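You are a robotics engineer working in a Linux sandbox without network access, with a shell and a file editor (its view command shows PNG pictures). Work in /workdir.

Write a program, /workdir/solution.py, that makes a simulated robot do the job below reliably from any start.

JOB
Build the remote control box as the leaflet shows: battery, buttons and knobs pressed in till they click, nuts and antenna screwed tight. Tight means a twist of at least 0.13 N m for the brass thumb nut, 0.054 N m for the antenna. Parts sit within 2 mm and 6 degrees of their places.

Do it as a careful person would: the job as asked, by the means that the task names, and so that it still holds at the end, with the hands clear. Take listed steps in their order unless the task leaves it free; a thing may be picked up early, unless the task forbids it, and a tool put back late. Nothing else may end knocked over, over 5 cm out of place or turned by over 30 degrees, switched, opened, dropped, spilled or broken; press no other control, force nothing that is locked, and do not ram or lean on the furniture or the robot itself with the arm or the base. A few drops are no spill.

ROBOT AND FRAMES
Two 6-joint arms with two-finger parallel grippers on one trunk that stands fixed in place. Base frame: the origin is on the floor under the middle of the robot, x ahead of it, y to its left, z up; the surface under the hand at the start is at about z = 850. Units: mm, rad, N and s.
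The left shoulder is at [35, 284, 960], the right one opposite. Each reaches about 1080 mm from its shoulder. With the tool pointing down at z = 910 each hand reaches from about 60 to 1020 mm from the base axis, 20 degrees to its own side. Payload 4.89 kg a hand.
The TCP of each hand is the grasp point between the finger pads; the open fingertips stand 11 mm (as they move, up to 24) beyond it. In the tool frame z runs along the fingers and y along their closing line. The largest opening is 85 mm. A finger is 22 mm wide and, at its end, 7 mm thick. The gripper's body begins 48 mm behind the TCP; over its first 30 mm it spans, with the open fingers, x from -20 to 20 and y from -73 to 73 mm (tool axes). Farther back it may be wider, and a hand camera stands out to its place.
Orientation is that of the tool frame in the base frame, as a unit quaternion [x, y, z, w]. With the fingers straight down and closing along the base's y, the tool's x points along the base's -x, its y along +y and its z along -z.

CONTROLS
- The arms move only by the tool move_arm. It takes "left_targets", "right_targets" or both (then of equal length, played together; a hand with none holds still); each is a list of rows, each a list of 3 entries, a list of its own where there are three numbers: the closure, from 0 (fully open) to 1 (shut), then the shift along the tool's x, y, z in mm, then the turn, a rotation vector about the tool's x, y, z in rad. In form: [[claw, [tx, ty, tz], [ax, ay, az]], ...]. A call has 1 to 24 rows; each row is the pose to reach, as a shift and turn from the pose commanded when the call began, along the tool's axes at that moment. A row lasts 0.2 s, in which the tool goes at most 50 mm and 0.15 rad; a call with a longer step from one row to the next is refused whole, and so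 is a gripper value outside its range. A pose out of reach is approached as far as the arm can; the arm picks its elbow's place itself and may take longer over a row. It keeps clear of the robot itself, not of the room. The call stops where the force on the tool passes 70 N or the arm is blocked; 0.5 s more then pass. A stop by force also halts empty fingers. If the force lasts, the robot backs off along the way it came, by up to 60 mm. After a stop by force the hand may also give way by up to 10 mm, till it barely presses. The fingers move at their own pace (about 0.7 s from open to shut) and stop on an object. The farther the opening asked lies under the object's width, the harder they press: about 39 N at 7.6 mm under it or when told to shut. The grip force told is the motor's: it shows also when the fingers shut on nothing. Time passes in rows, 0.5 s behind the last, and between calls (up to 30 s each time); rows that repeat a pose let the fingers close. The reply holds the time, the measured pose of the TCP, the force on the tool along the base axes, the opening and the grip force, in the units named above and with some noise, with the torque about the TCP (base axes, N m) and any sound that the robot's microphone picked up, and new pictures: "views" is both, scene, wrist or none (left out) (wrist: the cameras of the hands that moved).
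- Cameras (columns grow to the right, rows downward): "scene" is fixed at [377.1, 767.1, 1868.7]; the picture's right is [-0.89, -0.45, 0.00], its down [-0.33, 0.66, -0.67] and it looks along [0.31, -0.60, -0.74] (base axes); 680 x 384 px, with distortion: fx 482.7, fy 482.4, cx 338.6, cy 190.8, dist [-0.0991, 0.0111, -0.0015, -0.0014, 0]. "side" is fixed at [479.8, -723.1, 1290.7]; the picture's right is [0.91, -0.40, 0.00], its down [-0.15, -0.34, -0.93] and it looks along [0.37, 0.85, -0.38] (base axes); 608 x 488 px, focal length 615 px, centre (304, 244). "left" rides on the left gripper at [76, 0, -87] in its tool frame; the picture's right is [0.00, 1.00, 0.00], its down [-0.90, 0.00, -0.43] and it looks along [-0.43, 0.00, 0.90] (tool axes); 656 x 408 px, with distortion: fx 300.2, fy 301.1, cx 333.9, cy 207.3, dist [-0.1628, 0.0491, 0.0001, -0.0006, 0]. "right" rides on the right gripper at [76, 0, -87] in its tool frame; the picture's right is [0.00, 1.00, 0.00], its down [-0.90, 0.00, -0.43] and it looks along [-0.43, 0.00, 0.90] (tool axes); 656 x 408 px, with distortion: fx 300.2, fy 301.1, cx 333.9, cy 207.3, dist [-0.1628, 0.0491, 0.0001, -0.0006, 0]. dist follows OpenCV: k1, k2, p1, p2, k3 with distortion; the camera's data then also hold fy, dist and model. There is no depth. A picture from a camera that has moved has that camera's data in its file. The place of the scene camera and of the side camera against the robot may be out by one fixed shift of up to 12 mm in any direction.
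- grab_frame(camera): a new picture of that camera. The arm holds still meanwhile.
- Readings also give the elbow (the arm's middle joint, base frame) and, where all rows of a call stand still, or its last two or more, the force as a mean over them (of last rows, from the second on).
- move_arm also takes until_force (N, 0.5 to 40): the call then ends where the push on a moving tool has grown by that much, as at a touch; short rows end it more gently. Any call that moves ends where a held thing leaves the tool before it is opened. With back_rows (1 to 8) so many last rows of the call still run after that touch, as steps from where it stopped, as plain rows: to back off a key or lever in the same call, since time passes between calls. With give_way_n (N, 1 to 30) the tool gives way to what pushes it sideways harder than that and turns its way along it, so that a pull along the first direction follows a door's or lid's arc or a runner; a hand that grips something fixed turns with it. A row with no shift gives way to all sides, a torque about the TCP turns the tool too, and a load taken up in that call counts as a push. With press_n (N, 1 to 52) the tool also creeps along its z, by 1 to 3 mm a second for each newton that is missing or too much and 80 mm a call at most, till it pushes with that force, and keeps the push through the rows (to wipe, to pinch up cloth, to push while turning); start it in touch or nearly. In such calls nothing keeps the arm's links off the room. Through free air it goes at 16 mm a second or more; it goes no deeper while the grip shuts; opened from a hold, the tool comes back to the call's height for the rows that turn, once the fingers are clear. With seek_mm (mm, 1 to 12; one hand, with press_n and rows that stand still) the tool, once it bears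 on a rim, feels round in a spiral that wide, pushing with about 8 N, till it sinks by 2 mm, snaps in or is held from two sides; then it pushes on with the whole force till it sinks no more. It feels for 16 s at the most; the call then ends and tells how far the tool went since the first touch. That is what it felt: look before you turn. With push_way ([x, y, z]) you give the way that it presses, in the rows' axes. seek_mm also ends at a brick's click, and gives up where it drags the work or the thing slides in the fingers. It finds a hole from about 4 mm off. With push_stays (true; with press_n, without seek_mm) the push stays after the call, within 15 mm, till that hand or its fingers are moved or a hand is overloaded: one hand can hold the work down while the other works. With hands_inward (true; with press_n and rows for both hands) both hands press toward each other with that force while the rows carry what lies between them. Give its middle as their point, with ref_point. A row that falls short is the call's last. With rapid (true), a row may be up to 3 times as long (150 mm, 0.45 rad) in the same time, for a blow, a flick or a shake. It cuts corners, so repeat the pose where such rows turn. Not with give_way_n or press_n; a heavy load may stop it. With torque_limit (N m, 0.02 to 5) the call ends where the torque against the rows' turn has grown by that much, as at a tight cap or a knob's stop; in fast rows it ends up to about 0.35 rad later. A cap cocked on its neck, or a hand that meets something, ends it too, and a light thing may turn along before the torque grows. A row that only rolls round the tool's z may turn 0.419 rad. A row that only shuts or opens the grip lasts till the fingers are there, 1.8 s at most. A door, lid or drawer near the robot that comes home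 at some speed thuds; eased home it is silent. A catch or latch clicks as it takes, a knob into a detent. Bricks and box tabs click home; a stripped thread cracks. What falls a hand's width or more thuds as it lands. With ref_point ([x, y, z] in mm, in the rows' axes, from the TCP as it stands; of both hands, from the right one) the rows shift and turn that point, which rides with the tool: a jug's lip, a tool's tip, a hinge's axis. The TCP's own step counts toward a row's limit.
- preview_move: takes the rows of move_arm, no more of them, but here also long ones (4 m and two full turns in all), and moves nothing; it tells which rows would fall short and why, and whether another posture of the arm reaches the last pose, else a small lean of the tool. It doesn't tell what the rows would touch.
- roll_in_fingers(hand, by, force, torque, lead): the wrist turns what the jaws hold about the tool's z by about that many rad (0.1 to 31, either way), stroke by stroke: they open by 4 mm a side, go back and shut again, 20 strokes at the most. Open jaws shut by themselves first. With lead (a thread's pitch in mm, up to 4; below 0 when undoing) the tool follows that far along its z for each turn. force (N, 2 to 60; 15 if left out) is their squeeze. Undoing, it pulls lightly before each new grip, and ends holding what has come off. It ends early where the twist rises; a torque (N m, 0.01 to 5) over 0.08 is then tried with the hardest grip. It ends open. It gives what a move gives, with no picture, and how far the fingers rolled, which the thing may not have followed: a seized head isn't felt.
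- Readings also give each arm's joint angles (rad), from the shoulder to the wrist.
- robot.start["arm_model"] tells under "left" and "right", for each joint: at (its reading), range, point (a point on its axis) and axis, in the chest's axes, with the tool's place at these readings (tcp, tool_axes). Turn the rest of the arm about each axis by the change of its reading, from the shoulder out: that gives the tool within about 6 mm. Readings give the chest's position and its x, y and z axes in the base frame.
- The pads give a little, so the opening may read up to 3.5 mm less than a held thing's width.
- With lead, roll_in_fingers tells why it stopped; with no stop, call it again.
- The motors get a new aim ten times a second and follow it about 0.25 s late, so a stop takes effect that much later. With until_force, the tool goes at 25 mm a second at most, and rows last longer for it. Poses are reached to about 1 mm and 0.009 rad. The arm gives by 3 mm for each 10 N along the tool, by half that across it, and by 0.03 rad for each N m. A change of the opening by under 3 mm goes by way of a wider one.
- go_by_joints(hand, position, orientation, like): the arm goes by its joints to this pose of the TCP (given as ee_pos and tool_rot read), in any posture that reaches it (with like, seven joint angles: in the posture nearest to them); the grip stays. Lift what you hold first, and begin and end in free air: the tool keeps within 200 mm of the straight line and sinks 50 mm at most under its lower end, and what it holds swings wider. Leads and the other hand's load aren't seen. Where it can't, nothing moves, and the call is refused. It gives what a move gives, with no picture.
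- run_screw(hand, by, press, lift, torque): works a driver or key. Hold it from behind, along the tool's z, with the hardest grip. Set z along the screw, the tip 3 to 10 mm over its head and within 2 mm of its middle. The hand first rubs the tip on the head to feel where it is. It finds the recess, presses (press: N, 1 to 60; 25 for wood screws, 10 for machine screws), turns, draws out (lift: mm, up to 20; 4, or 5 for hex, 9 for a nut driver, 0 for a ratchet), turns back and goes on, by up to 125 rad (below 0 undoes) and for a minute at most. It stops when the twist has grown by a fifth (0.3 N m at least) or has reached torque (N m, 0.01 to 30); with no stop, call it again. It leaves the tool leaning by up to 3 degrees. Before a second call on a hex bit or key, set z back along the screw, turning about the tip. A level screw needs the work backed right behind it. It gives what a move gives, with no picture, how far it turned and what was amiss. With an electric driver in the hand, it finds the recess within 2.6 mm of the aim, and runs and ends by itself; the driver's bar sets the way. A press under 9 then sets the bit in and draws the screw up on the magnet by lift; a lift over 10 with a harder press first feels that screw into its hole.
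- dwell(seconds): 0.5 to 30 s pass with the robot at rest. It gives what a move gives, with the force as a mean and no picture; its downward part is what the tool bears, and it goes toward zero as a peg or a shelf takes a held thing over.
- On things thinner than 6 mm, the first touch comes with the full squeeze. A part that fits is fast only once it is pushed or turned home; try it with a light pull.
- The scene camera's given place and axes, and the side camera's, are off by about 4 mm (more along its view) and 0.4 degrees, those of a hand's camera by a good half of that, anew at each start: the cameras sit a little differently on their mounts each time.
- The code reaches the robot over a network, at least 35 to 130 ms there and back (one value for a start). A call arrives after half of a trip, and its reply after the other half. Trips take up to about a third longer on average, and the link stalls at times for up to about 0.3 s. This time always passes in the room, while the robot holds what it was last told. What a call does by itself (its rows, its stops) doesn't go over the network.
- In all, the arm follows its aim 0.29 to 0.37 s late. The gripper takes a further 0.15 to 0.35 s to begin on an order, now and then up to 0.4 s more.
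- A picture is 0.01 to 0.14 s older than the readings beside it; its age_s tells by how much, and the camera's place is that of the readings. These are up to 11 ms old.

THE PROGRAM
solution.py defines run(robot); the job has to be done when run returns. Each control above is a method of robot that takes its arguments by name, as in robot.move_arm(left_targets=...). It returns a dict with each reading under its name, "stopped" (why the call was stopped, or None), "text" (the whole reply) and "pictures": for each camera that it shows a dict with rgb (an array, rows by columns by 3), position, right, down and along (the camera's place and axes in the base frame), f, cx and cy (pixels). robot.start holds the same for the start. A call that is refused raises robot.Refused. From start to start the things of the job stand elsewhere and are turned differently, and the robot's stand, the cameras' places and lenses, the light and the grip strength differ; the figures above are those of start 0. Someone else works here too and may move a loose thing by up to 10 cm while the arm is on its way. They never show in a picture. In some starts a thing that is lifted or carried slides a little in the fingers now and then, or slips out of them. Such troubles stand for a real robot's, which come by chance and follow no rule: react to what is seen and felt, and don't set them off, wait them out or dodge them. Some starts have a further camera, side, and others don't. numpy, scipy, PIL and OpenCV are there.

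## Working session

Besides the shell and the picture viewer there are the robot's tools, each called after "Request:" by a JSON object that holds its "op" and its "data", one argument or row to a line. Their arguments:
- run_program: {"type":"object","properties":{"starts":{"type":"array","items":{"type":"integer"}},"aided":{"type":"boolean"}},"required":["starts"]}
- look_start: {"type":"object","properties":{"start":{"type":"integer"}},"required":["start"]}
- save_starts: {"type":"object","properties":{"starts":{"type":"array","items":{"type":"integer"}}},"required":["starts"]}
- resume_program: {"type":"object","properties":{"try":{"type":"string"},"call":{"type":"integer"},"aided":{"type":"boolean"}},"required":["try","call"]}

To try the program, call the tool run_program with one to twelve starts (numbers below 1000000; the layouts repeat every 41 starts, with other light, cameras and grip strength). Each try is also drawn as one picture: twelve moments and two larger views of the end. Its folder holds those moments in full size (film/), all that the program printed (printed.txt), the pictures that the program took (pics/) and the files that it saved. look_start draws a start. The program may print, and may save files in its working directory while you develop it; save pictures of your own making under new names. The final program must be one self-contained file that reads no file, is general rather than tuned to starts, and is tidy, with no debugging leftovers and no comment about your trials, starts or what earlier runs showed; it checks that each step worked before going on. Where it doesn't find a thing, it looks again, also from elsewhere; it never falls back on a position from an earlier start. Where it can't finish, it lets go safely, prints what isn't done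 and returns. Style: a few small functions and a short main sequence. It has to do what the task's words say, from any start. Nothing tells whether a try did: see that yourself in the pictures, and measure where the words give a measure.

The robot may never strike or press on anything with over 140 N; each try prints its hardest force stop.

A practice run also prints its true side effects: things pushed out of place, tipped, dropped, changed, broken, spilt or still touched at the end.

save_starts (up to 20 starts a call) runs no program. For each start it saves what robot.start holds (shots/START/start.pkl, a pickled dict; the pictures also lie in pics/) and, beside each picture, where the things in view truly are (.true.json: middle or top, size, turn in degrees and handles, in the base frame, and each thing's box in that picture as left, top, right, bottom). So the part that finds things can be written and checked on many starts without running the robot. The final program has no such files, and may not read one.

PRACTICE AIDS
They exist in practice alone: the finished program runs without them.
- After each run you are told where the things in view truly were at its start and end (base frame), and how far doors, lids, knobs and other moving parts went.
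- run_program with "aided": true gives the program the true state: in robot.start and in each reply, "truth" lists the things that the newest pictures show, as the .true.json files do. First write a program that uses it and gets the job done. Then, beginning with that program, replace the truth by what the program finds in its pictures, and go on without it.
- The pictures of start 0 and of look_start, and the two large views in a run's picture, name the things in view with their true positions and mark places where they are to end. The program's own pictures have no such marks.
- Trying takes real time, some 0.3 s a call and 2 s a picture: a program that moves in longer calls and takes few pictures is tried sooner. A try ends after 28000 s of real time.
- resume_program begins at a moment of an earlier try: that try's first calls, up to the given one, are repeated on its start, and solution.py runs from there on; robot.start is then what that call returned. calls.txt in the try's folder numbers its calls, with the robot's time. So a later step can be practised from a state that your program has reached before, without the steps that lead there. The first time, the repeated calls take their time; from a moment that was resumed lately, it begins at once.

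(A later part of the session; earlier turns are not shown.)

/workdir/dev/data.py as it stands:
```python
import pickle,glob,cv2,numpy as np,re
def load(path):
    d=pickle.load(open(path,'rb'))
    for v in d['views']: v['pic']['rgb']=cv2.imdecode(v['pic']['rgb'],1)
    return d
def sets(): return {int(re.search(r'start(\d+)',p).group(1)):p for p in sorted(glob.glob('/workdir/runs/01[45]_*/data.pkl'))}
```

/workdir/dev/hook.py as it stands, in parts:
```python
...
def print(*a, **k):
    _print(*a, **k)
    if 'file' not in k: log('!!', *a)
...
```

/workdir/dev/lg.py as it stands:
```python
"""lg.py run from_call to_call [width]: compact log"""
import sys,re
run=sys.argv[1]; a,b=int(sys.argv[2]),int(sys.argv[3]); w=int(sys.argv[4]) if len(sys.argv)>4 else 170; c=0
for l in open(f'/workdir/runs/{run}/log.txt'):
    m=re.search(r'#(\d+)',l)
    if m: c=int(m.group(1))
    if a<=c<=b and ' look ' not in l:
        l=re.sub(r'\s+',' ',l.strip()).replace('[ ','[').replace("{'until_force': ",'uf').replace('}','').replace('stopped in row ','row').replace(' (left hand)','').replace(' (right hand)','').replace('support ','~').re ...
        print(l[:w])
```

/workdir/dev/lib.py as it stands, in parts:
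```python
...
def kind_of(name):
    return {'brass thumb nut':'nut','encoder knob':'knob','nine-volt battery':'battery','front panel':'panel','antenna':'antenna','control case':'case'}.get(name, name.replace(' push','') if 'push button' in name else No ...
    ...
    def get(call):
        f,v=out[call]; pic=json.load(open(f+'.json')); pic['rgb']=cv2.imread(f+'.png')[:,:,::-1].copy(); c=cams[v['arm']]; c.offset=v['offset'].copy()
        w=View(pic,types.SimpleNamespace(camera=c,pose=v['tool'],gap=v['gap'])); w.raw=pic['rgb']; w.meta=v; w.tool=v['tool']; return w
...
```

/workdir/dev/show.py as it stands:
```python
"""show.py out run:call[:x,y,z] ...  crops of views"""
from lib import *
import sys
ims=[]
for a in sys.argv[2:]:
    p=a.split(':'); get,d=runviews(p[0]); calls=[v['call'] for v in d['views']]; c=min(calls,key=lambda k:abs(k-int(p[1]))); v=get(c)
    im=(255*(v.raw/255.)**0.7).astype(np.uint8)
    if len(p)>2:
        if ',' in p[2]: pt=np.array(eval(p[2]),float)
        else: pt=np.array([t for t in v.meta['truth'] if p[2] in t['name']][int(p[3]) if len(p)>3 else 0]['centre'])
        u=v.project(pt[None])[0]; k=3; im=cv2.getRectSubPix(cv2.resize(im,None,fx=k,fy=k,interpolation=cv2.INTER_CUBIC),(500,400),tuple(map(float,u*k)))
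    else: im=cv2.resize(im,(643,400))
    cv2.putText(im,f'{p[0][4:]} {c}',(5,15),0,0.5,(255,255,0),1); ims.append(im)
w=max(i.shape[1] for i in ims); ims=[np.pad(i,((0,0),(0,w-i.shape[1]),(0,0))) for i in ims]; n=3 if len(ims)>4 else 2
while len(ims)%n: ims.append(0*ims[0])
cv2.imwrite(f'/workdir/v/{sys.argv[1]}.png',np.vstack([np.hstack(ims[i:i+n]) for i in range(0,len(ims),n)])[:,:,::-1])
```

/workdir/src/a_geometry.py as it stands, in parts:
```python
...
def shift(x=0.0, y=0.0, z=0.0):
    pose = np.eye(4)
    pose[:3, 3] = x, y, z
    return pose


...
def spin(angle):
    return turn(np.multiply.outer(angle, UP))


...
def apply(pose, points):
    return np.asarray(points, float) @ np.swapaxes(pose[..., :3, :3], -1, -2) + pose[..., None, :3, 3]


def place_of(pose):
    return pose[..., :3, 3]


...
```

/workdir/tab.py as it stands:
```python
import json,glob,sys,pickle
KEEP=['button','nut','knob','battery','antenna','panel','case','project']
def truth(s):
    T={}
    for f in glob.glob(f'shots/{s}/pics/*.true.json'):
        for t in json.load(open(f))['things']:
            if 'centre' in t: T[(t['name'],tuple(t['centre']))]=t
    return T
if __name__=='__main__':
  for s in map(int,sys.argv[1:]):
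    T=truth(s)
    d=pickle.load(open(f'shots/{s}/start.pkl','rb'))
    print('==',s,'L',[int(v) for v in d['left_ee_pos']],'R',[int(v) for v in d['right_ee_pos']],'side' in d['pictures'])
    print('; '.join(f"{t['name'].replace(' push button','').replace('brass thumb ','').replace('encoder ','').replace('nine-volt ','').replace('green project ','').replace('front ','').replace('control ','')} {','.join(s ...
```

View /workdir/runs/019_start20/film.png

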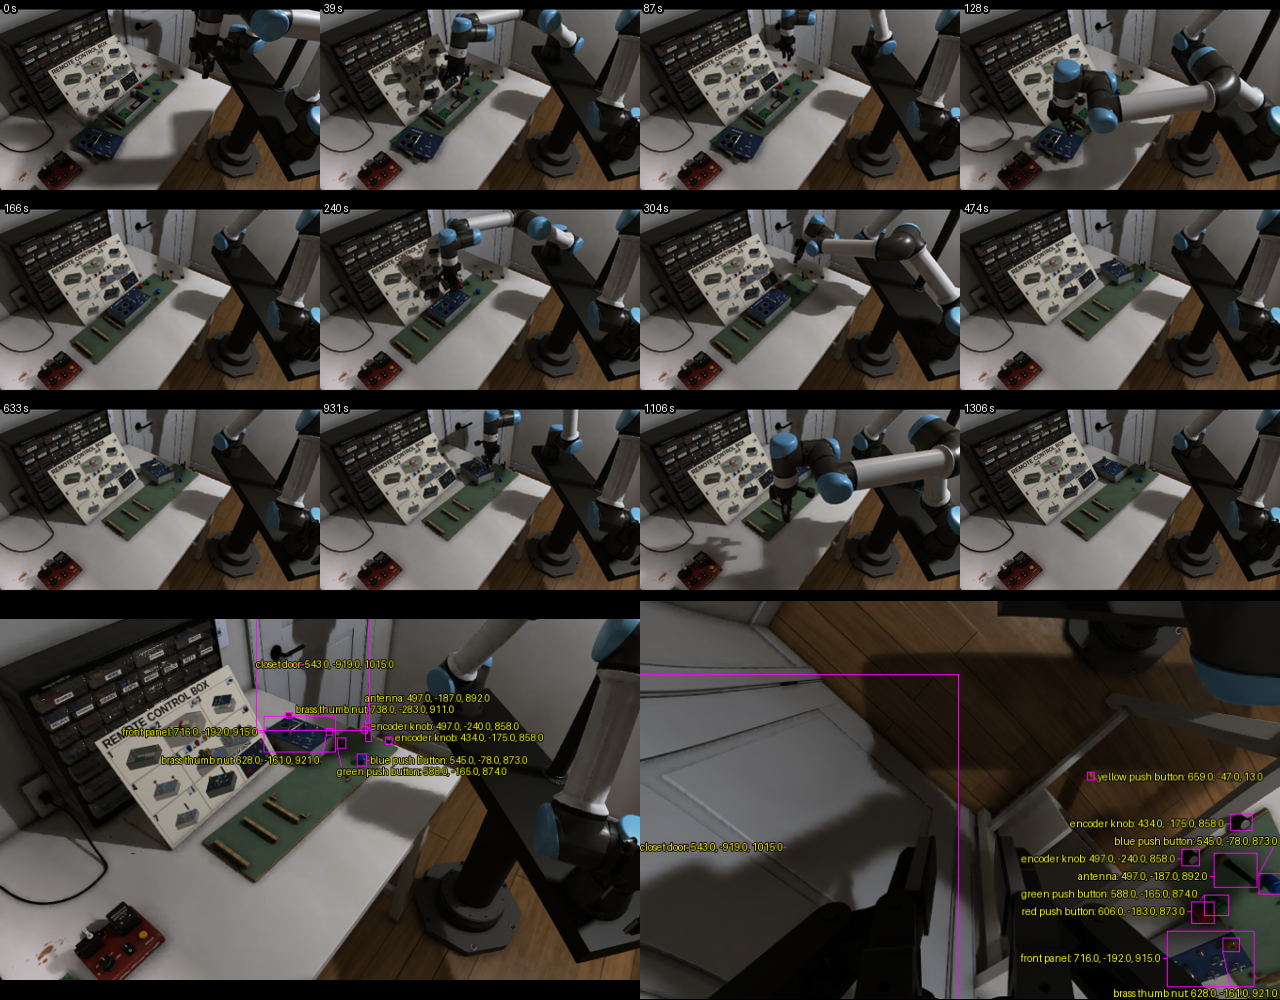

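```bash
cd /workdir; grep -h 'out of reach' runs/019_*/log.txt | cut -c1-420; echo; for s in 27 14 4 21 8 3 38 0 33; do echo "== $s"; grep '!!\|^> install\|^< next_move' runs/019_start$s/log.txt | sed 's/^< next_move +0s//; s/opening//; s/^> install//' | cut -c1-70 | tr '\n' '|' | cut -c1-2600; echo; done
```

```text
   #132 t327 l 14r c1.00 {'rapid': True} p [-90.   37.4 939.1] tilt 25.0 yaw -6 f [10.2 -4.1  2.6] tz 0.12 gap 18.1 38.7 left hand out of reach, approached as far as the arm can: row 12 (row 12: joint 3 at its end (1 is at the shoulder); short by 3.0 mm and 0.192 rad)
!! trouble: the left arm was stopped: out of reach

== 27
 #24 t54 battery (40, -7.8, 12)| cpu 0.4 right cost 9 direct True tilt 0/0  40| #42 t112 panel (0, 0, 58)| cpu 0.3 left cost 26 direct True tilt 33/33  20| #71 t169 nut (82, 43, 58)| cpu 3.0 right cost 35 direct True tilt 0/0  34|!! trouble: a part slipped out of the right hand| #87 t209 nut (82, 43, 58)| cpu 4.7 right cost 41 direct True tilt 5/5  34| #168 t380 nut (-82, 43, 58)| cpu 1.7 right cost 102 direct False tilt 0/3  34|!! trouble: a part slipped out of the right hand| #193 t452 nut (-82, 43, 58)| cpu 5.0 right cost 108 direct False tilt 0/3  34| cpu 3.0 right cost 102 direct False tilt 3/3  34| cpu 2.9 right cost 102 direct False tilt 3/3  34| cpu 2.8 right cost 102 direct False tilt 3/3  34| cpu 2.9 right cost 102 direct False tilt 2/3  34| cpu 2.9 right cost 102 direct False tilt 3/3  34| cpu 2.7 right cost 102 direct False tilt 3/3  34| cpu 2.9 right cost 102 direct False tilt 3/3  34|!! trouble: the nut does not come to stand| #359 t888 nut (-82, 43, 58)| cpu 1.7 right cost 102 direct False tilt 3/3  34| cpu 2.9 right cost 102 direct False tilt 3/3  34| cpu 2.9 right cost 102 direct False tilt 2/3  34| cpu 1.8 right cost 102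 direct False tilt 2/3  34| cpu 3.2 right cost 102 direct False tilt 3/3  34| cpu 2.8 right cost 102 direct False tilt 3/3  34| cpu 3.1 right cost 102 direct False tilt 3/3  34| cpu 2.9 right cost 102 direct False tilt 3/3  34|!! trouble: a part slipped out of the right hand|!! GIVING UP ('nut', (-82, 43, 58))| #513 t1260 yellow button (-26, 6, 38)| cpu 0.3 right cost 9 direct True tilt 10/10  42|

== 14
 #25 t56 battery (40, -7.8, 12)| cpu 0.5 right cost 9 direct True tilt 0/0  40| #44 t124 panel (0, 0, 58)| cpu 0.2 left cost 12 direct True tilt 8/16  20| #72 t178 nut (82, 43, 58)| cpu 5.5 right cost 36 direct True tilt 0/0  34| #110 t304 nut (-82, 43, 58)| cpu 5.5 left cost 102 direct True tilt 30/30  34| #173 t492 yellow button (-26, 6, 38)| cpu 0.6 right cost 12 direct True tilt 15/15  42| #196 t542 blue button (-26, -32, 38)| cpu 0.5 right cost 10 direct True tilt 10/10  42| #218 t580 green button (-62, 6, 38)| cpu 3.6 right cost 20 direct True tilt 20/20  42| #241 t634 red button (-62, -32, 38)| cpu 0.5 right cost 16 direct True tilt 20/20  42| #268 t686 knob (51, 6, 61)| cpu 0.3 right cost 3 direct True tilt 0/0  34| #286 t725 knob (30, -32, 61)| cpu 1.1 right cost 12 direct True tilt 0/0  34| #308 t771 knob (72, -32, 61)| cpu 9.9 None|!! trouble: the knob cannot be reached where it lies| #331 t889 knob (72, -32, 61)| cpu 9.6 None|!! trouble: the knob cannot be reached where it lies| #346 t971 knob (72, -32, 61)| cpu 10.6 None|!! trouble: the knob cannot be reached where it lies|!! GIVING UP ('knob', (72, -32, 61))| #361 t1051 antenna (36, 43, 60)| cpu 11.3 right cost 83 direct True tilt 5/5  29|!! the box is built|

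== 4
 #25 t54 battery (40, -7.8, 12)| cpu 3.8 left cost 33 direct True tilt 15/15  40| #45 t129 panel (0, 0, 58)| cpu 0.3 left cost 7 direct True tilt 6/5  20| #71 t170 nut (82, 43, 58)| cpu 17.7 None|!! trouble: the nut cannot be reached where it lies| #78 t217 nut (82, 43, 58)| cpu 4.7 right cost 35 direct True tilt 0/0  34| #124 t349 nut (-82, 43, 58)| cpu 9.5 None|!! trouble: the nut cannot be reached where it lies| #133 t386 nut (-82, 43, 58)| cpu 8.9 None|!! trouble: the nut cannot be reached where it lies| #146 t430 nut (-82, 43, 58)| cpu 11.7 None|!! trouble: the nut cannot be reached where it lies|!! GIVING UP ('nut', (-82, 43, 58))| #159 t481 yellow button (-26, 6, 38)| cpu 0.6 right cost 10 direct True tilt 10/10  42| #188 t551 blue button (-26, -32, 38)| cpu 0.5 right cost 11 direct True tilt 10/10  42| #211 t591 green button (-62, 6, 38)| cpu 0.5 right cost 15 direct True tilt 15/15  42| #234 t636 red button (-62, -32, 38)| cpu 0.6 left cost 7 direct True tilt 0/0  42| #257 t684 knob (51, 6, 61)| cpu 0.5 right cost 3 direct True tilt 0/0  34| #276 t728 knob (30, -32, 61)| cpu 0.7 right cost 5 direct True tilt 0/0  34| #294 t776 knob (72, -32, 61)| cpu 13.5 right cost 121 direct False tilt 14/13  34| cpu 4.9 left cost 109 direct False tilt 3/3  34| cpu 4.9 left cost 108 direct False tilt 2/3  34| cpu 4.0 left cost 108 direct False tilt 2/3  34| cpu 4.9 left cost 108 direct False tilt 2/3  34| cpu 4.6 left cost 107 direct False tilt 0/3  34| cpu 4.6 left cost 107 direct False tilt 0/3  34| cpu 5.1 left cost 107 direct False tilt 1/3  34|!! trouble: the knob does not come to stand| #468 t1216 knob (72, -32, 61)| cpu 3.9 left cost 108 direct False tilt 1/3  34|

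== 21
 #25 t52 battery (40, -7.8, 12)| cpu 2.8 right cost 25 direct True tilt 15/15  40|!! trouble: the battery is not where it was| #34 t97 battery (40, -7.8, 12)| cpu 0.4 right cost 9 direct True tilt 0/0  40| #66 t174 panel (0, 0, 58)| cpu 0.3 left cost 3 direct True tilt 0/0  20|!! trouble: a part slipped out of the left hand| #85 t211 panel (0, 0, 58)| cpu 0.3 left cost 3 direct True tilt 0/0  20| #113 t256 nut (82, 43, 58)| cpu 1.7 right cost 21 direct False tilt 10/10  34| cpu 2.3 None| cpu 2.6 None| cpu 1.6 None| cpu 2.5 None| cpu 2.5 None| cpu 2.8 None| cpu 2.6 None|!! trouble: the nut does not come to stand| #249 t719 nut (82, 43, 58)| cpu 2.8 None| cpu 2.8 None| cpu 2.8 None| cpu 2.8 None| cpu 2.8 None| cpu 4.4 right cost 29 direct False tilt 26/20  34| cpu 2.9 None| cpu 3.0 None|!! trouble: the nut does not come to stand| #393 t1230 nut (82, 43, 58)| cpu 2.8 None|

== 8
 #24 t55 battery (40, -7.8, 12)| cpu 0.3 right cost 8 direct False tilt 25/0  40| cpu 0.4 right cost 8 direct True tilt 0/0  40| #58 t149 panel (0, 0, 58)| cpu 0.2 left cost 10 direct True tilt 12/5  20| #86 t202 nut (82, 43, 58)| cpu 5.6 right cost 35 direct True tilt 0/0  34| #125 t320 nut (-82, 43, 58)| cpu 6.4 right cost 83 direct True tilt 20/20  34| #184 t496 yellow button (-26, 6, 38)| cpu 0.6 right cost 2 direct True tilt 0/0  42| #206 t547 blue button (-26, -32, 38)| cpu 0.8 right cost 5 direct True tilt 0/0  42| #229 t596 green button (-62, 6, 38)| cpu 0.5 right cost 4 direct True tilt 5/5  42| #251 t646 red button (-62, -32, 38)| cpu 0.5 right cost 1 direct True tilt 0/0  42| #273 t697 knob (51, 6, 61)| cpu 0.5 right cost 3 direct True tilt 0/0  34| #291 t734 knob (30, -32, 61)| cpu 0.9 right cost 7 direct True tilt 0/0  34| #313 t784 knob (72, -32, 61)| cpu 4.5 right cost 19 direct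 False tilt 14/20  34|!! trouble: a part slipped out of the right hand| #335 t837 knob (72, -32, 61)| cpu 4.3 right cost 17 direct True tilt 5/5  34| #372 t940 antenna (36, 43, 60)| cpu 11.5 right cost 63 direct True tilt 0/0  29|!! the box is built|

== 3
 #24 t53 battery (40, -7.8, 12)| cpu 0.6 right cost 12 direct True tilt 0/0  40| #43 t118 panel (0, 0, 58)| cpu 0.2 left cost 8 direct True tilt 5/5  20| #71 t170 nut (82, 43, 58)| cpu 6.9 right cost 41 direct True tilt 0/0  34| #109 t294 nut (-82, 43, 58)| cpu 5.0 right cost 31 direct True tilt 0/0  34| #146 t405 yellow button (-26, 6, 38)| cpu 0.4 right cost 2 direct True tilt 0/0  42| #169 t453 blue button (-26, -32, 38)| cpu 5.3 right cost 34 direct False tilt 24/60  42.0| cpu 0.5 right cost 2 direct True tilt 0/0  42|!! trouble: a part slipped out of the right hand| #203 t533 blue button (-26, -32, 38)| cpu 0.5 left cost 3 direct True tilt 0/0  42|!! trouble: a part slipped out of the left hand| #241 t607 blue button (-26, -32, 38)| cpu 2.4 right cost 31 direct False tilt 24/60  42.0| cpu 0.6 right cost 2 direct True tilt 0/0  42| #308 t757 green button (-62, 6, 38)| cpu 2.2 right cost 8 direct True tilt 10/10  42| #330 t800 red button (-62, -32, 38)| cpu 0.4 right cost 1 direct True tilt 0/0  42| #353 t844 knob (51, 6, 61)| cpu 1.2 right cost 6 direct True tilt 5/5  34| #372 t885 knob (30, -32, 61)| cpu 0.6 right cost 6 direct True tilt 0/0  34| #391 t924 knob (72, -32, 61)| cpu 0.5 right cost 3 direct True tilt 0/0  34| #413 t965 antenna (36, 43, 60)| cpu 12.6 right cost 63 direct True tilt 0/0  29|!! the box is built|

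== 38
 #24 t53 battery (40, -7.8, 12)| cpu 0.4 right cost 5 direct False tilt 14/0  40| cpu 0.4 right cost 8 direct True tilt 0/0  40| #65 t181 panel (0, 0, 58)| cpu 0.3 left cost 17 direct True tilt 21/21  20| #93 t232 nut (82, 43, 58)| cpu 4.2 right cost 35 direct True tilt 0/0  34| #131 t347 nut (-82, 43, 58)| cpu 4.7 right cost 107 direct True tilt 30/30  34| #204 t550 yellow button (-26, 6, 38)| cpu 0.8 right cost 6 direct True tilt 5/5  42| #226 t603 blue button (-26, -32, 38)| cpu 0.5 right cost 5 direct True tilt 5/5  42| #248 t642 green button (-62, 6, 38)| cpu 0.5 right cost 11 direct True tilt 15/15  42| #271 t689 red button (-62, -32, 38)| cpu 0.3 right cost 8 direct True tilt 10/10  42| #293 t737 knob (51, 6, 61)| cpu 0.5 right cost 5 direct True tilt 0/0  34| #311 t773 knob (30, -32, 61)| cpu 1.0 right cost 6 direct True tilt 0/0  34| #329 t822 knob (72, -32, 61)| cpu 4.3 right cost 12 direct True tilt 0/0  34| #347 t872 antenna (36, 43, 60)| cpu 10.7 right cost 63 direct True tilt 0/0  29|!! the box is built|

== 0
 #25 t55 battery (40, -7.8, 12)| cpu 0.4 right cost 15 direct True tilt 10/10  40| #43 t106 panel (0, 0, 58)| cpu 0.2 left cost 8 direct True tilt 12/0  20| #71 t158 nut (82, 43, 58)| cpu 11.3 left cost 86 direct True tilt 15/15  34| #127 t352 nut (-82, 43, 58)| cpu 1.5 right cost 23 direct False tilt 30/30  34| cpu 3.4 left cost 37 direct True tilt 0/0  34| #183 t525 yellow button (-26, 6, 38)| cpu 1.3 left cost 24 direct True tilt 15/15  42| #207 t586 blue button (-26, -32, 38)| cpu 0.5 right cost 22 direct True tilt 20/20  42| #230 t641 green button (-62, 6, 38)| cpu 0.5 left cost 15 direct True tilt 5/5  42| #262 t713 red button (-62, -32, 38)| cpu 1.0 right cost 21 direct True tilt 20/20  42| #285 t762 knob (51, 6, 61)| cpu 4.1 right cost 17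 direct True tilt 15/15  34| #303 t804 knob (30, -32, 61)| cpu 0.8 right cost 14 direct True tilt 5/5  34| #323 t847 knob (72, -32, 61)| cpu 1.2 right cost 2 direct True tilt 0/0  34| #343 t889 antenna (36, 43, 60)| cpu 10.2 left cost 97 direct True tilt 20/20  29|!! the box is built|

== 33
 #25 t52 battery (40, -7.8, 12)| cpu 3.9 right cost 25 direct True tilt 15/15  40| #43 t113 panel (0, 0, 58)| cpu 0.3 left cost 3 direct True tilt 1/0  20| #70 t161 nut (82, 43, 58)| cpu 5.4 right cost 34 direct True tilt 0/0  34| #109 t276 nut (-82, 43, 58)| cpu 4.1 right cost 36 direct True tilt 0/0  34| #147 t388 yellow button (-26, 6, 38)| cpu 0.5 right cost 4 direct True tilt 0/0  42| #169 t426 blue button (-26, -32, 38)| cpu 0.5 right cost 5 direct True tilt 0/0  42| #200 t481 green button (-62, 6, 38)| cpu 0.4 right cost 5 direct True tilt 0/0  42| #223 t526 red button (-62, -32, 38)| cpu 3.2 right cost 14 direct True tilt 10/10  42| #245 t570 knob (51, 6, 61)| cpu 1.5 right cost 9 direct True tilt 0/0  34| #263 t598 knob (30, -32, 61)| cpu 0.6 right cost 6 direct True tilt 0/0  34| #285 t646 knob (72, -32, 61)| cpu 0.4 right cost 2 direct True tilt 0/0  34| #304 t686 antenna (36, 43, 60)| cpu 15.6 right cost 62 direct True tilt 20/20  29|!! the box is built|
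```

```bash
cd /workdir; python3 dev/lg.py 019_start21 113 175 150 | grep -v '^#.* uf\|^[<>] \(pick\|put_down\)' | head -60; python3 dev/lg.py 019_start4 71 78 150;  python3 dev/lg.py 019_start14 308 331 200 | grep -v '^#'; grep -n 'def table_plan' -A22 old/src_018/f_plan.py; grep -n 'def holds' -A16 old/src_018/f_plan.py
```

```text
~check_panel panel [0.3 -0.1 57.4] T0 (err [0.1 0.2 -1.1] tt0) 0.69
< check_panel +5s cpu 1.0
< install +45s cpu 10.3
> install #113 t256 nut (82, 43, 58)
> look_closely #113 t256
#114 t262 l 19r c0.86 p [-528.6 -461.1 1117.8] T0.4 Y90 f [0.1 -0.2 -0.3] tz 0.02 g12.0 0.1
#115 t267 r 24r c0.62 p [260.3 95.2 946.3] T5.1 Y-144 f [1.1 0.1 -0.3] tz -0.01 g31.6 0.1
#117 t271 r 15r c0.62 p [258.4 103.5 947.3] T0.3 Y106 f [0.2 0. 0.9] tz 0.02 g31.6 0.0
#119 t275 r 15r c0.62 p [258.2 102.8 947.2] T0.3 Y-5 f [0.2 -0.2 -0.5] tz 0.02 g31.6 0.1
< look_closely +19s cpu 12.6 nut [257.6 99.1 1.4] T18 (err [0.1 0.2 -0.1] tt18) up 0.95
> next_move #120 t275 (82, 43, 58)
< next_move +0s cpu 1.7 right cost 21 direct False T10/10 opening 34
#121 t294 r 18r c0.60 p [265.1 105.9 916. ] T10.2 Y114 f [0.8 0.6 0.6] tz 0.01 g34.5 0.0
#122 t294 r 1r c0.60 p [265.2 105.9 915.9] T10.2 Y114 f [1. 0.9 0.3] tz 0.01 g34.5 0.1
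~pick nut [257.6 99.2 1.5] T18 (err [0.1 0.2 0. ] tt18) 0.55
#126 t299 r 1r c1.00 p [259.6 107.3 881.1] T10.2 Y114 f [0. -0.8 -0.3] tz -0.03 g19.6 25.0
#127 t300 r 1r c1.00 p [260.1 106.3 895.7] T10.2 Y114 f [0.8 -1. 0.4] tz 0.0 g19.6 24.5
#128 t305 r 20r c1.00 p [81.7 -192.1 900. ] T10.2 Y115 f [0.4 0.5 0. ] tz 0.03 g19.6 24.9
#131 t310 r 1r c0.67 p [81.8 -191.9 880.7] T10.1 Y115 f [-0.6 0.7 0.4] tz 0.02 g28.4 0.1
#132 t310 r 1r c0.67 p [82. -192. 898.2] T10.1 Y115 f [0.2 -0.3 0.5] tz 0.0 g28.4 0.1
> look_closely #132 t310
#133 t313 r 6r c0.67 p [81. -188.7 946.3] T0.1 Y78 f [0.1 0.6 -0.5] tz 0.01 g28.4 0.1
#135 t316 r 14r c0.67 p [81. -188.7 946.2] T0.2 Y178 f [0. -0.5 -0.2] tz 0.0 g28.4 0.0
< look_closely +6s cpu 5.0 nut [81.8 -190.3 11.7] T0 (err [0.5 -0. -0.1] tt0) up -1.00
> next_move #136 t316 (82, 43, 58)
< next_move +0s cpu 2.3 None
> drag_out #136 t316
#137 t329 r 18r c0.67 p [670.6 -455.4 1119.4] T0.2 Y90 f [0. -0.4 0.8] tz -0.01 g28.4 0.0
#138 t330 l 1r c1.00 p [-529.5 -460.9 1118.4] T0.3 Y90 f [-0.1 0.4 -0.1] tz -0.01 g0.2 19.9
#139 t334 l 19r c1.00 p [82.1 -190.9 905. ] T0.3 Y90 f [-0.3 0. -0.9] tz -0.02 g0.2 20.0
#142 t342 l 1r c1.00 p [81.2 -165.2 909.3] T0.3 Y90 f [-0.7 0.7 -0.2] tz -0.03 g0.2 19.6
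< drag_out +25s cpu 0.8
> look_closely #142 t342
#143 t346 l 19r c1.00 p [-529.4 -461.4 1119.1] T0.2 Y90 f [0.4 0.6 0. ] tz -0.01 g0.2 20.0
#144 t352 r 24r c0.67 p [184.8 -237.1 976.1] T0.4 Y-141 f [0.4 0.1 -0.2] tz 0.0 g28.4 0.0
#145 t353 r 4r c0.67 p [82.3 -189. 945.5] T0.5 Y-122 f [0.4 0. 0.2] tz 0.01 g28.4 0.0
#147 t357 r 15r c0.67 p [82.1 -189.3 945.7] T0.2 Y128 f [-0.5 0. -0.4] tz -0.03 g28.4 0.0
#149 t361 r 15r c0.67 p [82.2 -189.7 946. ] T0.2 Y18 f [-0.5 -0.5 0.2] tz 0.01 g28.4 0.2
< look_closely +20s cpu 10.6 []
> look_closely #150 t361
#151 t373 r 2r c0.67 p [81.5 -169. 945.7] T0.3 Y17 f [-0.5 -0.8 -0.6] tz 0.0 g28.4 0.0
#153 t377 r 15r c0.67 p [81.6 -168.6 946. ] T0.3 Y127 f [-0.5 0.2 -0.4] tz 0.0 g28.4 0.1
#155 t380 r 15r c0.67 p [82.4 -167.6 946. ] T0.2 Y-123 f [0.1 -0.2 0. ] tz -0.01 g28.4 0.1
< look_closely +19s cpu 10.5 nut [81.4 -168.7 11.7] T0 (err [0.1 -0.7 -0.1] tt0) up -1.00
> next_move #156 t380 (82, 43, 58)
< next_move +0s cpu 2.6 None
> drag_out #156 t380
#157 t399 r 24r c0.67 p [635.9 -440.5 1108.8] T0.3 Y100 f [-0.4 -0.2 0.5] tz 0.02 g28.4 0.1
#158 t401 r 3r c0.67 p [670.5 -456.3 1119.1] T0.2 Y90 f [-0.2 -0.2 0.6] tz -0.01 g28.4 0.2
#159 t402 l 1r c1.00 p [-529.5 -461.5 1119.6] T0.2 Y90 f [-0.3 -0.1 -0.6] tz 0.03 g0.2 20.5
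#160 t406 l 19r c1.00 p [81.2 -169.4 903.5] T0.2 Y90 f [-0.5 0.2 0. ] tz -0.01 g0.2 20.6
#163 t413 l 1r c1.00 p [81.2 -143.6 909.3] T0.2 Y90 f [0.2 -0.6 -0.3] tz -0.01 g0.2 20.6
< drag_out +33s cpu 0.8
> look_closely #163 t413
#164 t418 l 19r c1.00 p [-528.9 -461.9 1118.5] T0.4 Y90 f [-0.9 -0.1 0.1] tz 0.04 g0.2 19.7
#165 t424 r 24r c0.67 p [152.4 -202.1 965.5] T0.1 Y-135 f [-0.3 0.3 0.1] tz 0.0 g28.4 0.0
#166 t425 r 3r c0.67 p [82.9 -169.7 944.8] T0.2 Y-123 f [-0.5 -0.1 0.9] tz -0.03 g28.4 0.1
#168 t430 r 15r c0.67 p [81.3 -169. 945.3] T0.4 Y127 f [0.3 0.2 0.3] tz 0.02 g28.4 0.0
#170 t434 r 15r c0.67 p [80.8 -168.8 944.6] T0.2 Y17 f [-0.1 -0.1 0. ] tz -0.02 g28.4 0.1
< look_closely +21s cpu 10.5 nut [82.3 -152.2 11.7] T0 (err [0.6 -0.7 -0.1] tt0) up -1.00
~check_panel panel [0.2 0.7 57.2] T1 (err [-0.7 -0.8 -1.3] tt0) 0.56
< check_panel +5s cpu 1.2
< install +42s cpu 7.2
> install #71 t170 nut (82, 43, 58)
> look_closely #71 t170
#72 t177 l 20r c0.86 p [-27.5 -727.8 1121. ] T0.3 Y90 f [0.2 0.6 -0.4] tz 0.02 g12.0 0.0
#73 t181 r 15r c0.00 p [310. 113.4 936.2] T30.0 Y153 f [-0.8 0.4 1.3] tz 0.03 g85.2 0.0
#75 t184 r 14r c0.00 p [275.4 133.6 946.7] T5.0 Y57 f [-0.3 0.2 1.2] tz -0.01 g85.2 0.1
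< look_closely +14s cpu 13.2 nut [274.6 137.2 8.6] T69 (err [-1.1 -0.9 0.5] tt0) up -0.36
> next_move #76 t184 (82, 43, 58)
< next_move +0s cpu 17.7 None
> drag_out #76 t184
!! trouble: the nut cannot be reached where it lies
> recover #76 t184
#77 t216 r 1r c0.00 p [275.5 133.8 946.9] T5.0 Y57 f [0.2 0.1 -0.3] tz -0.01 g85.2 0.0
#78 t217 r 2r c0.00 p [279.1 134. 997.9] T5.1 Y57 f [-0.2 0. -0.7] tz -0.01 g85.2 0.0
< recover +32s cpu 0.0
> install #78 t217 nut (82, 43, 58)
> measure_box #78 t217 (-45, 45)
< press_home +8s cpu 0.2
< install +46s cpu 9.1
> install #308 t771 knob (72, -32, 61)
> survey #308 t771 knob
< survey +9s cpu 36.9 antenna [284.4 6. 9. ] T0 (err [0.2 -0.7 -0.5] tt0)
> survey #316 t780 knob
< survey +36s cpu 6.6 antenna [284.4 6. 9. ] T0 (err [0.2 -0.7 -0.5] tt0)
> survey #320 t816 knob
< survey +19s cpu 21.0 antenna [284.4 6. 9. ] T0 (err [0.2 -0.7 -0.5] tt0); knob [-125.8 63.5 9. ] T0 (err [-0.7 -0.2 -0.1] tt0); knob [-105.2 -47.6 18.9] T87 (err [-86.9 60.1 2.3] tt0); knob [20.6 -4
> look_closely #325 t835
< look_closely +28s cpu 13.4 knob [-125.8 63.9 9. ] T0 (err [-0.5 -0.4 -0.1] tt0) up 1.00
> next_move #329 t863 (72, -32, 61)
< next_move +0s cpu 9.9 None
> drag_out #329 t863
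!! trouble: the knob cannot be reached where it lies
> recover #329 t863
< recover +26s cpu 0.0
> install #331 t889 knob (72, -32, 61)
> measure_box #331 t889 (-45, 45)
25:def holds(kind):
26-    """The ways to hold a part, as tool poses on it, and their costs."""
27-    spec = SPECS[kind]
28-    if kind == 'panel':
29-        ways = grid(range(-40, 41, 5), [90, 270], range(-40, 41, 5), [0], [8])
30-    else:
31-        ways = grid([0], [0] if is_round(kind) else [0, 180], range(-150, 151, 5), [0, -6, 6], [6, 3.5])
32-    rock, side, lean, across, depth = ways.T
33-    pads = nudge(np.column_stack([-across, 0 * across, depth - tip_length(spec.width), np.zeros((len(ways), 3))]))
34-    return shift(*spec.grip) @ pitch(rock) @ spin(side) @ pitch(lean) @ DOWN @ pads, np.abs(across) / 3 + 3 * (depth < 6)
35-
36-
37-def effort(arm, poses, rise=20):
38-    """The cost of tool poses as far as the arm's reach and posture go."""
39-    lean = np.degrees(np.arccos(np.clip(-poses[..., 2, 2], -1, 1)))
40-    possible = (lean < 66) & arm.reaches(poses) & arm.reaches(raised(poses, rise))
41-    across = np.maximum(0, -arm.side * poses[..., 1, 3] - 50)
```

```bash
cd /workdir/dev; python3 show.py a 019_start4:75 019_start4:73 019_start14:329 019_start14:326 019_start21:132:nut:0 019_start27:200
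```

```text
(no output)
```

View /workdir/v/a.png

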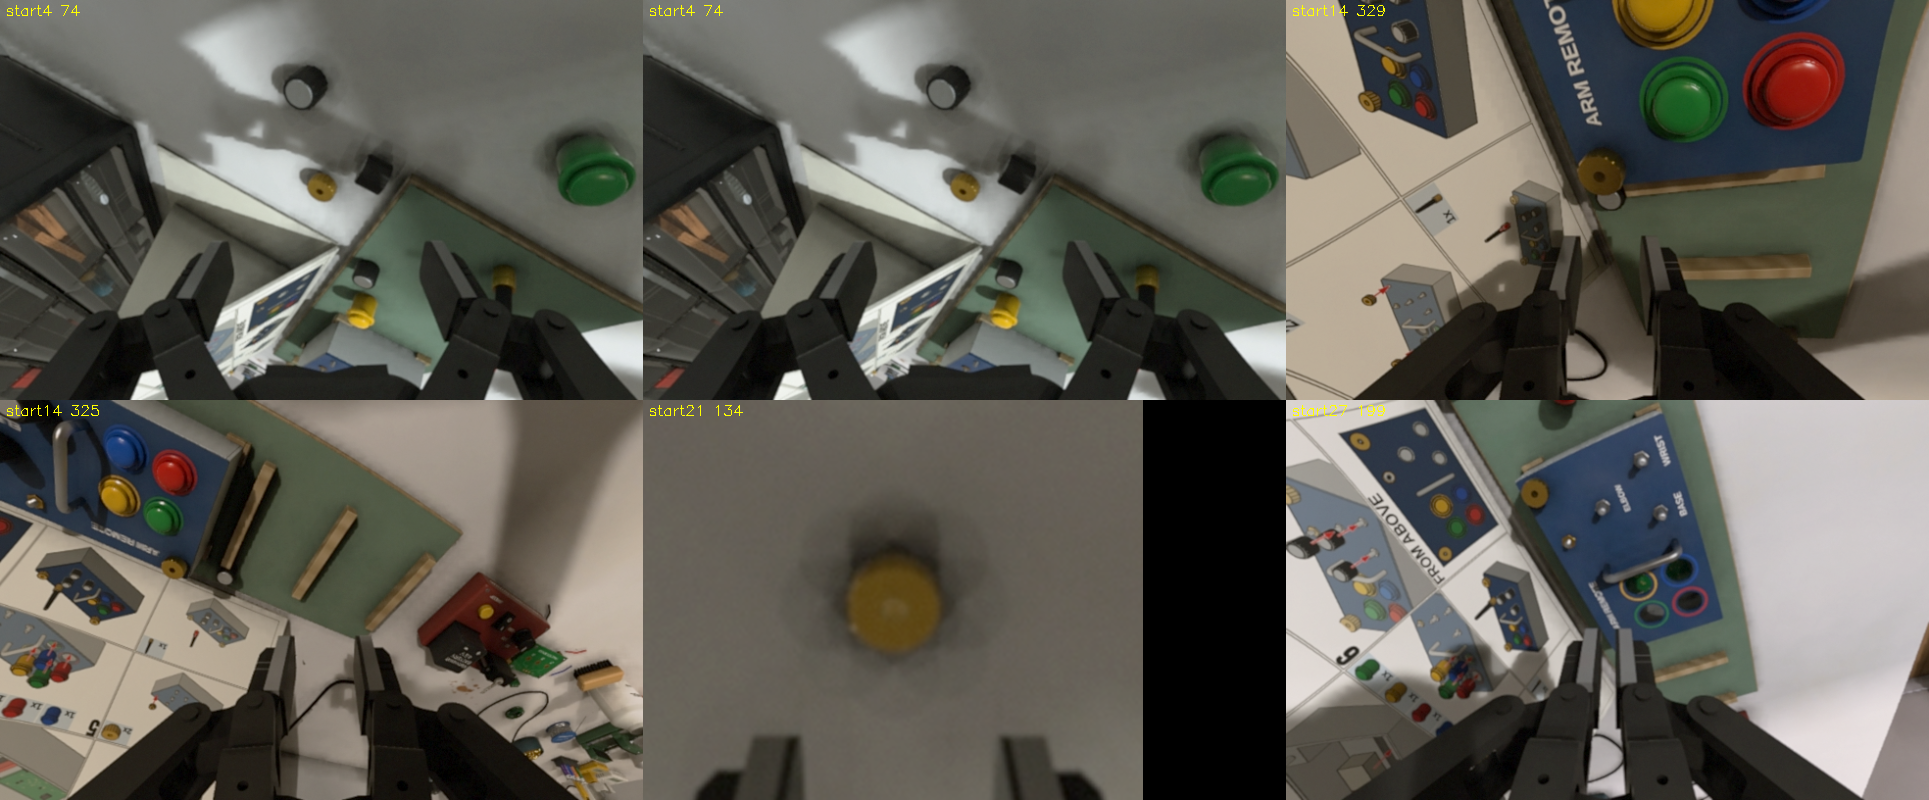

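```bash
cd /workdir; grep -n 'next_move +\|look_closely +\|!!' runs/018_start4/log.txt | grep -i -A1 'knob' | cut -c1-170 | head -20; sed -n 1,24p old/src_018/f_plan.py;  grep -n 'def next_move' -B14 -A26 old/src_018/f_plan.py; grep -n 'def put_down' -A12 old/src_018/g_steps.py
```

```text
853:< look_closely +30s cpu 4.4 knob [212.4  73.    9. ] tilt 0 (err [-0.8 -0.1 -0.1] true tilt 0)
855:< next_move +0s cpu 0.7 right cost 3 direct True tilt 0/0 opening 34
892:< look_closely +10s cpu 3.4 knob [301.6 102.9   9.3] tilt 86 (err [-1.3 -0.1 -0.2] true tilt 86)
894:< next_move +0s cpu 2.5 right cost 45 direct False tilt 21/65 opening 34
917:< look_closely +7s cpu 0.7 knob [  81.2 -192.3    0. ] tilt 0 (err [-0.9 -0.4 -0.1] true tilt 0)
919:< next_move +0s cpu 0.5 right cost 11 direct True tilt 0/0 opening 34


# ---------------------------------------------------------------- choosing grasps

# width: between the fingers; grip: the point between the pads; lands: how high over its seat a part meets it;
# freed: how high over its seat the hand lets go; twist: the torque that tells a tight thread, None for no thread.
Spec = namedtuple('Spec', 'width grip lands freed twist')
SPECS = {'battery': Spec(26, (2, 0, 16), 8, 0, None), 'panel': Spec(6, (2, -6, 24), 8, 0, None),
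         'nut': Spec(20, (0, 0, 8.5), 5, 0, 0.09), 'knob': Spec(20, (0, 0, 11), 11.5, 0, None),
         'antenna': Spec(15, (0, 0, 11), 6, 0, 0.06), **{colour + ' button': Spec(28, (0, 0, 21.3), 20, 14, None) for colour in RINGS}}
SPIN_STEP = 5
SPINS = spin(-np.arange(0, 360, SPIN_STEP))
TIGHTNESS_COSTS = np.array([np.inf, 25, 6, 0])
DETOUR_COST = 45

# hold: the tool's pose on the part; pick and put: the tool's poses at both ends. Costs are roughly in seconds.
Plan = namedtuple('Plan', 'cost arm hold pick opening put')
NO_PLAN = Plan(np.inf, *[None] * 5)


def is_round(kind):
    return kind not in ('battery', 'panel')


100-    reach = 100 if kind == 'panel' else 40
101-    spots = np.array([bench.box.point(x, y) for x, y in sorted(grid(range(-200, 301, 20), [-190, -220, -250]).tolist(),
102-                                                                key=lambda spot: distance(spot, (80, -190)))])
103-    around = np.vstack([lathe((radius, 0)) for radius in np.linspace(0, reach, 5)])
104-    return spots[bench.room.above(spots[:, None] + around, 20).min(1).round().argmax()]
105-
106-
107-def resting_goals(bench, kind, lean=0, yaws=(0,)):
108-    """Poses for putting a part down on the table, turned by the yaws from the way it sits in the box."""
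109-    spot, facing = free_spot(bench, kind), shift(*-bench.box.point()) @ bench.box.pose
110-    poses = np.array([bench.rested(kind, facing @ spin(yaw) @ pitch(lean), spot).pose for yaw in yaws])
111-    return (poses[:, None] @ SPINS[::18 if lean else 1]).reshape(-1, 4, 4) if is_round(kind) else poses
112-
113-
114:def next_move(bench, part, seat):
115-    """Plan the part's next move: to its seat, else upright onto the table, else onto its side there.
116-    Returns the plan and whether it leads to the seat."""
117-    bench.refresh(without=part)
118-    arms, kind = (bench.right, bench.left), part.kind
119-    goal = bench.box.pose @ shift(*seat) @ shift(z=SPECS[kind].freed)
120-    goals = goal @ SPINS if is_round(kind) else goal[None]
121-    direct = cheapest(best_plan(arm, part, goals, bench.box) for arm in arms if is_standing(part) or kind == 'panel')
122-    if direct.cost > DETOUR_COST:
123-        resting = resting_goals(bench, kind, yaws=(0,) if is_round(kind) else (0, -40, 40, -80, 80))
124-        first = cheapest(best_plan(arm, part, resting) for arm in arms)
125-        if first is NO_PLAN and direct is NO_PLAN and is_round(kind):
126-            lying = [resting_goals(bench, kind, 85, np.add([-15, 0, 15], towards(bench, arm, kind))) for arm in arms]
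127-            return cheapest(best_plan(arm, part, goals) for arm, goals in zip(arms, lying)), False
128-        if first is not NO_PLAN:
129-            rested = part.at(first.put @ np.linalg.inv(first.hold))
130-            if direct is NO_PLAN or first.cost + cheapest(best_plan(arm, rested, goals, bench.box) for arm in arms).cost + DETOUR_COST < direct.cost:
131-                return first, False
132-    return direct, True
133-
134-
135-def towards(bench, arm, kind):
136-    """The yaw in the box's axes from the free spot toward the arm."""
137-    x, y, _ = bench.local(arm.base) - bench.local(free_spot(bench, kind))
138-    return np.degrees(np.arctan2(y, x))
37:def put_down(bench, arm, put):
38-    arm.travel(raised(put, 20))
39-    arm.feel(raised(put, -4), 3)
40-    bench.loose.insert(0, let_go(arm, room=10))
41-    bench.refresh()
42-
43-
44-def line_up(bench, arm, seat):
45-    """Measure the held part and the box in one picture. Returns the tool pose that has the part in its seat."""
46-    view, held = arm.look(), arm.held.at(arm.pose @ arm.held.pose)
47-    leaning = fit(held, [view], [3, 1.5, 1, 1, 8, 2 * (not is_round(held.kind))], (12, 8, 5, 3, 2, 2))
48-    upright = fit(held, [view], [3, 1.5, 0, 0, 0, 0], (12, 8, 5, 3, 2, 2))
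49-    part = upright if is_round(held.kind) else leaning
```

```bash
cd /workdir; python3 dev/lg.py 019_start4 294 345 150 | grep -v '^[<>] \(pick\|put_down\)' | head -48; cat > dev/t_parts.py <<'E'
from lib import *
import tab
rows=[]
for s in range(40):
    T=list(tab.truth(s).values()); a=[t for t in T if t['name']=='antenna']
    if not a: print(s,'no antenna'); continue
    a=a[0]; C=shift(*a['centre'][:2],850)@spin(a['yaw'])@shift(-285,-2); n=0; out=[]
    for t in T:
        k=kind_of(t['name'])
        if k in (None,'case','panel'): continue
        n+=1; p=apply(np.linalg.inv(C),[t['centre']])[0]
        if p[0]<135 or (p[0]<290 and p[1]>85) or t.get('tilt',0)>5: out.append(f"{k[:6]}({p[0]:.0f},{p[1]:.0f})"+(f"T{t['tilt']}" if t.get('tilt',0)>5 else ''))
    print(s,n,place_of(C)[:2].round(),a['yaw'],*out)
E
cd dev; python3 t_parts.py
```

```text
#294 t776 r 1r c0.69 p [30.4 -30.9 962.7] T0.3 Y144 f [0. -0.3 0.4] tz -0.03 g25.6 0.1
< insert +10s cpu 1.2
> press_home #294 t776 knob (30, -32, 61)
< press_home +0s cpu 0.0
< install +48s cpu 16.1
> install #294 t776 knob (72, -32, 61)
> look_closely #294 t776
#295 t778 r 7r c0.69 p [203.4 93.8 967.4] T0.2 Y112 f [0. -0.3 0.1] tz -0.02 g25.6 0.1
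#297 t782 r 15r c0.69 p [209.7 79.4 940.7] T10.1 Y-137 f [-0.5 -0.3 0.1] tz -0.03 g25.6 0.1
#299 t788 r 24r c0.69 p [209.5 88.5 941.5] T5.4 Y27 f [-0.4 0.7 0.2] tz -0.01 g25.6 0.0
#300 t790 r 4r c0.69 p [210. 89.2 940.3] T5.0 Y2 f [-0.7 -0.5 -0.4] tz 0.0 g25.6 0.0
< look_closely +14s cpu 6.5 []
> look_closely #301 t790
#302 t798 r 4r c0.69 p [316.7 106.6 948.2] T9.9 Y-3 f [0.7 0.3 0.3] tz -0.02 g25.6 0.0
#304 t801 r 15r c0.69 p [302.6 114.2 949.9] T0.2 Y107 f [-0.4 -0.1 0.3] tz -0.02 g25.6 0.0
#306 t806 r 17r c0.69 p [303. 115.9 950.2] T0.1 Y-143 f [-0.4 -0.3 -0.2] tz 0.0 g25.6 0.1
< look_closely +16s cpu 5.4 knob [301.7 104.3 9.4] T86 (err [-1. -0.1 -0.1] tt86) up 0.07
> next_move #307 t806 (72, -32, 61)
< next_move +0s cpu 13.5 right cost 121 direct False T14/13 opening 34
#308 t826 r 3r c0.60 p [301.5 104.3 913.6] T13.9 Y-138 f [-0.7 -0.7 -1. ] tz 0.01 g33.7 0.0
#309 t827 r 1r c0.60 p [301.5 104.4 913.6] T13.9 Y-138 f [-0.1 0.8 -0.9] tz -0.01 g33.7 0.0
~pick knob [301.7 104.3 9.3] T86 (err [-1. -0.1 -0.2] tt86) 0.45
#311 t829 r 6r c0.60 uf6 p [301.7 105.4 886.4] T13.9 Y-138 f [-0.1 0. 0.4] tz -0.01 g33.7 0.1
#312 t830 r 3r c0.60 uf6 p [301.2 104.6 878.5] T13.9 Y-138 f [-1.1 -0.3 -1.1] tz 0.02 g33.7 0.0
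#313 t832 r 1r c1.00 p [301.2 104.6 878.5] T13.9 Y-138 f [-0.7 -0.2 0.2] tz 0.02 g20.1 27.0
#314 t833 r 1r c1.00 p [300.7 104.8 893.1] T13.9 Y-138 f [-0.7 -0.3 0.9] tz 0.01 g20.1 27.3
#315 t838 r 21r c1.00 p [70. -187.2 900.1] T13.0 Y115 f [-0.1 -0.2 -0.8] tz 0.0 g20.1 26.8
#316 t840 r 3r c1.00 uf4 p [71.1 -186.5 884.8] T13.0 Y115 f [-1.1 0.2 -0.1] tz 0.01 g20.1 26.5
#317 t842 r 7r c1.00 uf3 p [71.6 -187.1 878.5] T12.9 Y115 f [0.5 1.4 0.8] tz -0.01 g20.1 26.4 row7: TOUCH
#318 t844 r 1r c0.67 p [71.7 -187.2 878.6] T12.9 Y115 f [0.1 0. 0.2] tz -0.06 g27.4 0.1
#319 t844 r 1r c0.67 p [70.9 -186.6 904.6] T12.9 Y115 f [-0.4 0.5 0.7] tz -0.01 g27.4 0.1
> look_closely #319 t844
#320 t846 r 4r c0.67 p [78.7 -190.2 950.4] T0.1 Y135 f [0.7 -0.9 0.3] tz 0.0 g27.4 0.0
#322 t850 r 15r c0.67 p [81. -191.1 949.9] T0.1 Y25 f [0. -0.5 0. ] tz -0.02 g27.4 0.1
#324 t856 r 24r c0.67 p [80.9 -190.1 950.1] T0.2 Y-139 f [-0.2 0.8 0.5] tz 0.01 g27.4 0.0
#325 t858 r 4r c0.67 p [80.9 -190.1 950.1] T0.1 Y-115 f [0.2 1. -0.5] tz 0.03 g27.4 0.1
< look_closely +13s cpu 4.9 knob [71.6 -187.7 9.4] T87 (err [-0.7 -0.2 -0.1] tt86) up 0.06
> next_move #326 t858 (72, -32, 61)
< next_move +0s cpu 4.9 left cost 109 direct False T3/3 opening 34
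#327 t873 r 24r c0.67 p [726.5 84.8 1098.8] T0.3 Y115 f [-0.4 -0.1 0.5] tz -0.01 g27.4 0.0
#328 t875 r 6r c0.67 p [816.7 122.6 1120.7] T0.2 Y90 f [0.3 -1. 0.1] tz -0.02 g27.4 0.1
#329 t879 l 16r c0.60 p [77.4 -188.7 915.1] T3.4 Y115 f [0.6 -0.6 0.1] tz 0.01 g34.0 0.1
#330 t880 l 1r c0.60 p [76.8 -188.9 914.9] T3.2 Y115 f [0.2 -0.4 0.6] tz 0.0 g34.0 0.0
~pick knob [71.4 -187.1 8.2] T87 (err [-0.2 -0.5 -1.3] tt86) 0.67
#332 t882 l 6r c0.60 uf6 p [76.8 -189.2 886.3] T3.2 Y115 f [0.3 -0.3 0. ] tz 0.0 g34.0 0.0
#333 t883 l 3r c0.60 uf6 p [76.7 -189.2 878.2] T3.2 Y115 f [0.3 0.9 0.5] tz -0.01 g34.0 0.1
#334 t885 l 1r c1.00 p [76.8 -189.3 878.1] T3.2 Y115 f [0. 0.6 0.7] tz -0.04 g19.9 26.7
#335 t886 l 1r c1.00 p [77.4 -189.5 892.8] T3.2 Y115 f [0.6 -0.4 0.1] tz 0.02 g19.9 27.1
0 no antenna
1 no antenna
2 no antenna
3 no antenna
4 no antenna
5 no antenna
6 no antenna
7 no antenna
8 no antenna
9 no antenna
10 no antenna
11 no antenna
12 no antenna
13 no antenna
14 no antenna
15 no antenna
16 no antenna
17 no antenna
18 no antenna
19 no antenna
20 no antenna
21 no antenna
22 no antenna
23 no antenna
24 no antenna
25 no antenna
26 no antenna
27 no antenna
28 no antenna
29 no antenna
30 no antenna
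31 no antenna
32 no antenna
33 no antenna
34 no antenna
35 no antenna
36 no antenna
37 no antenna
38 no antenna
39 no antenna
```

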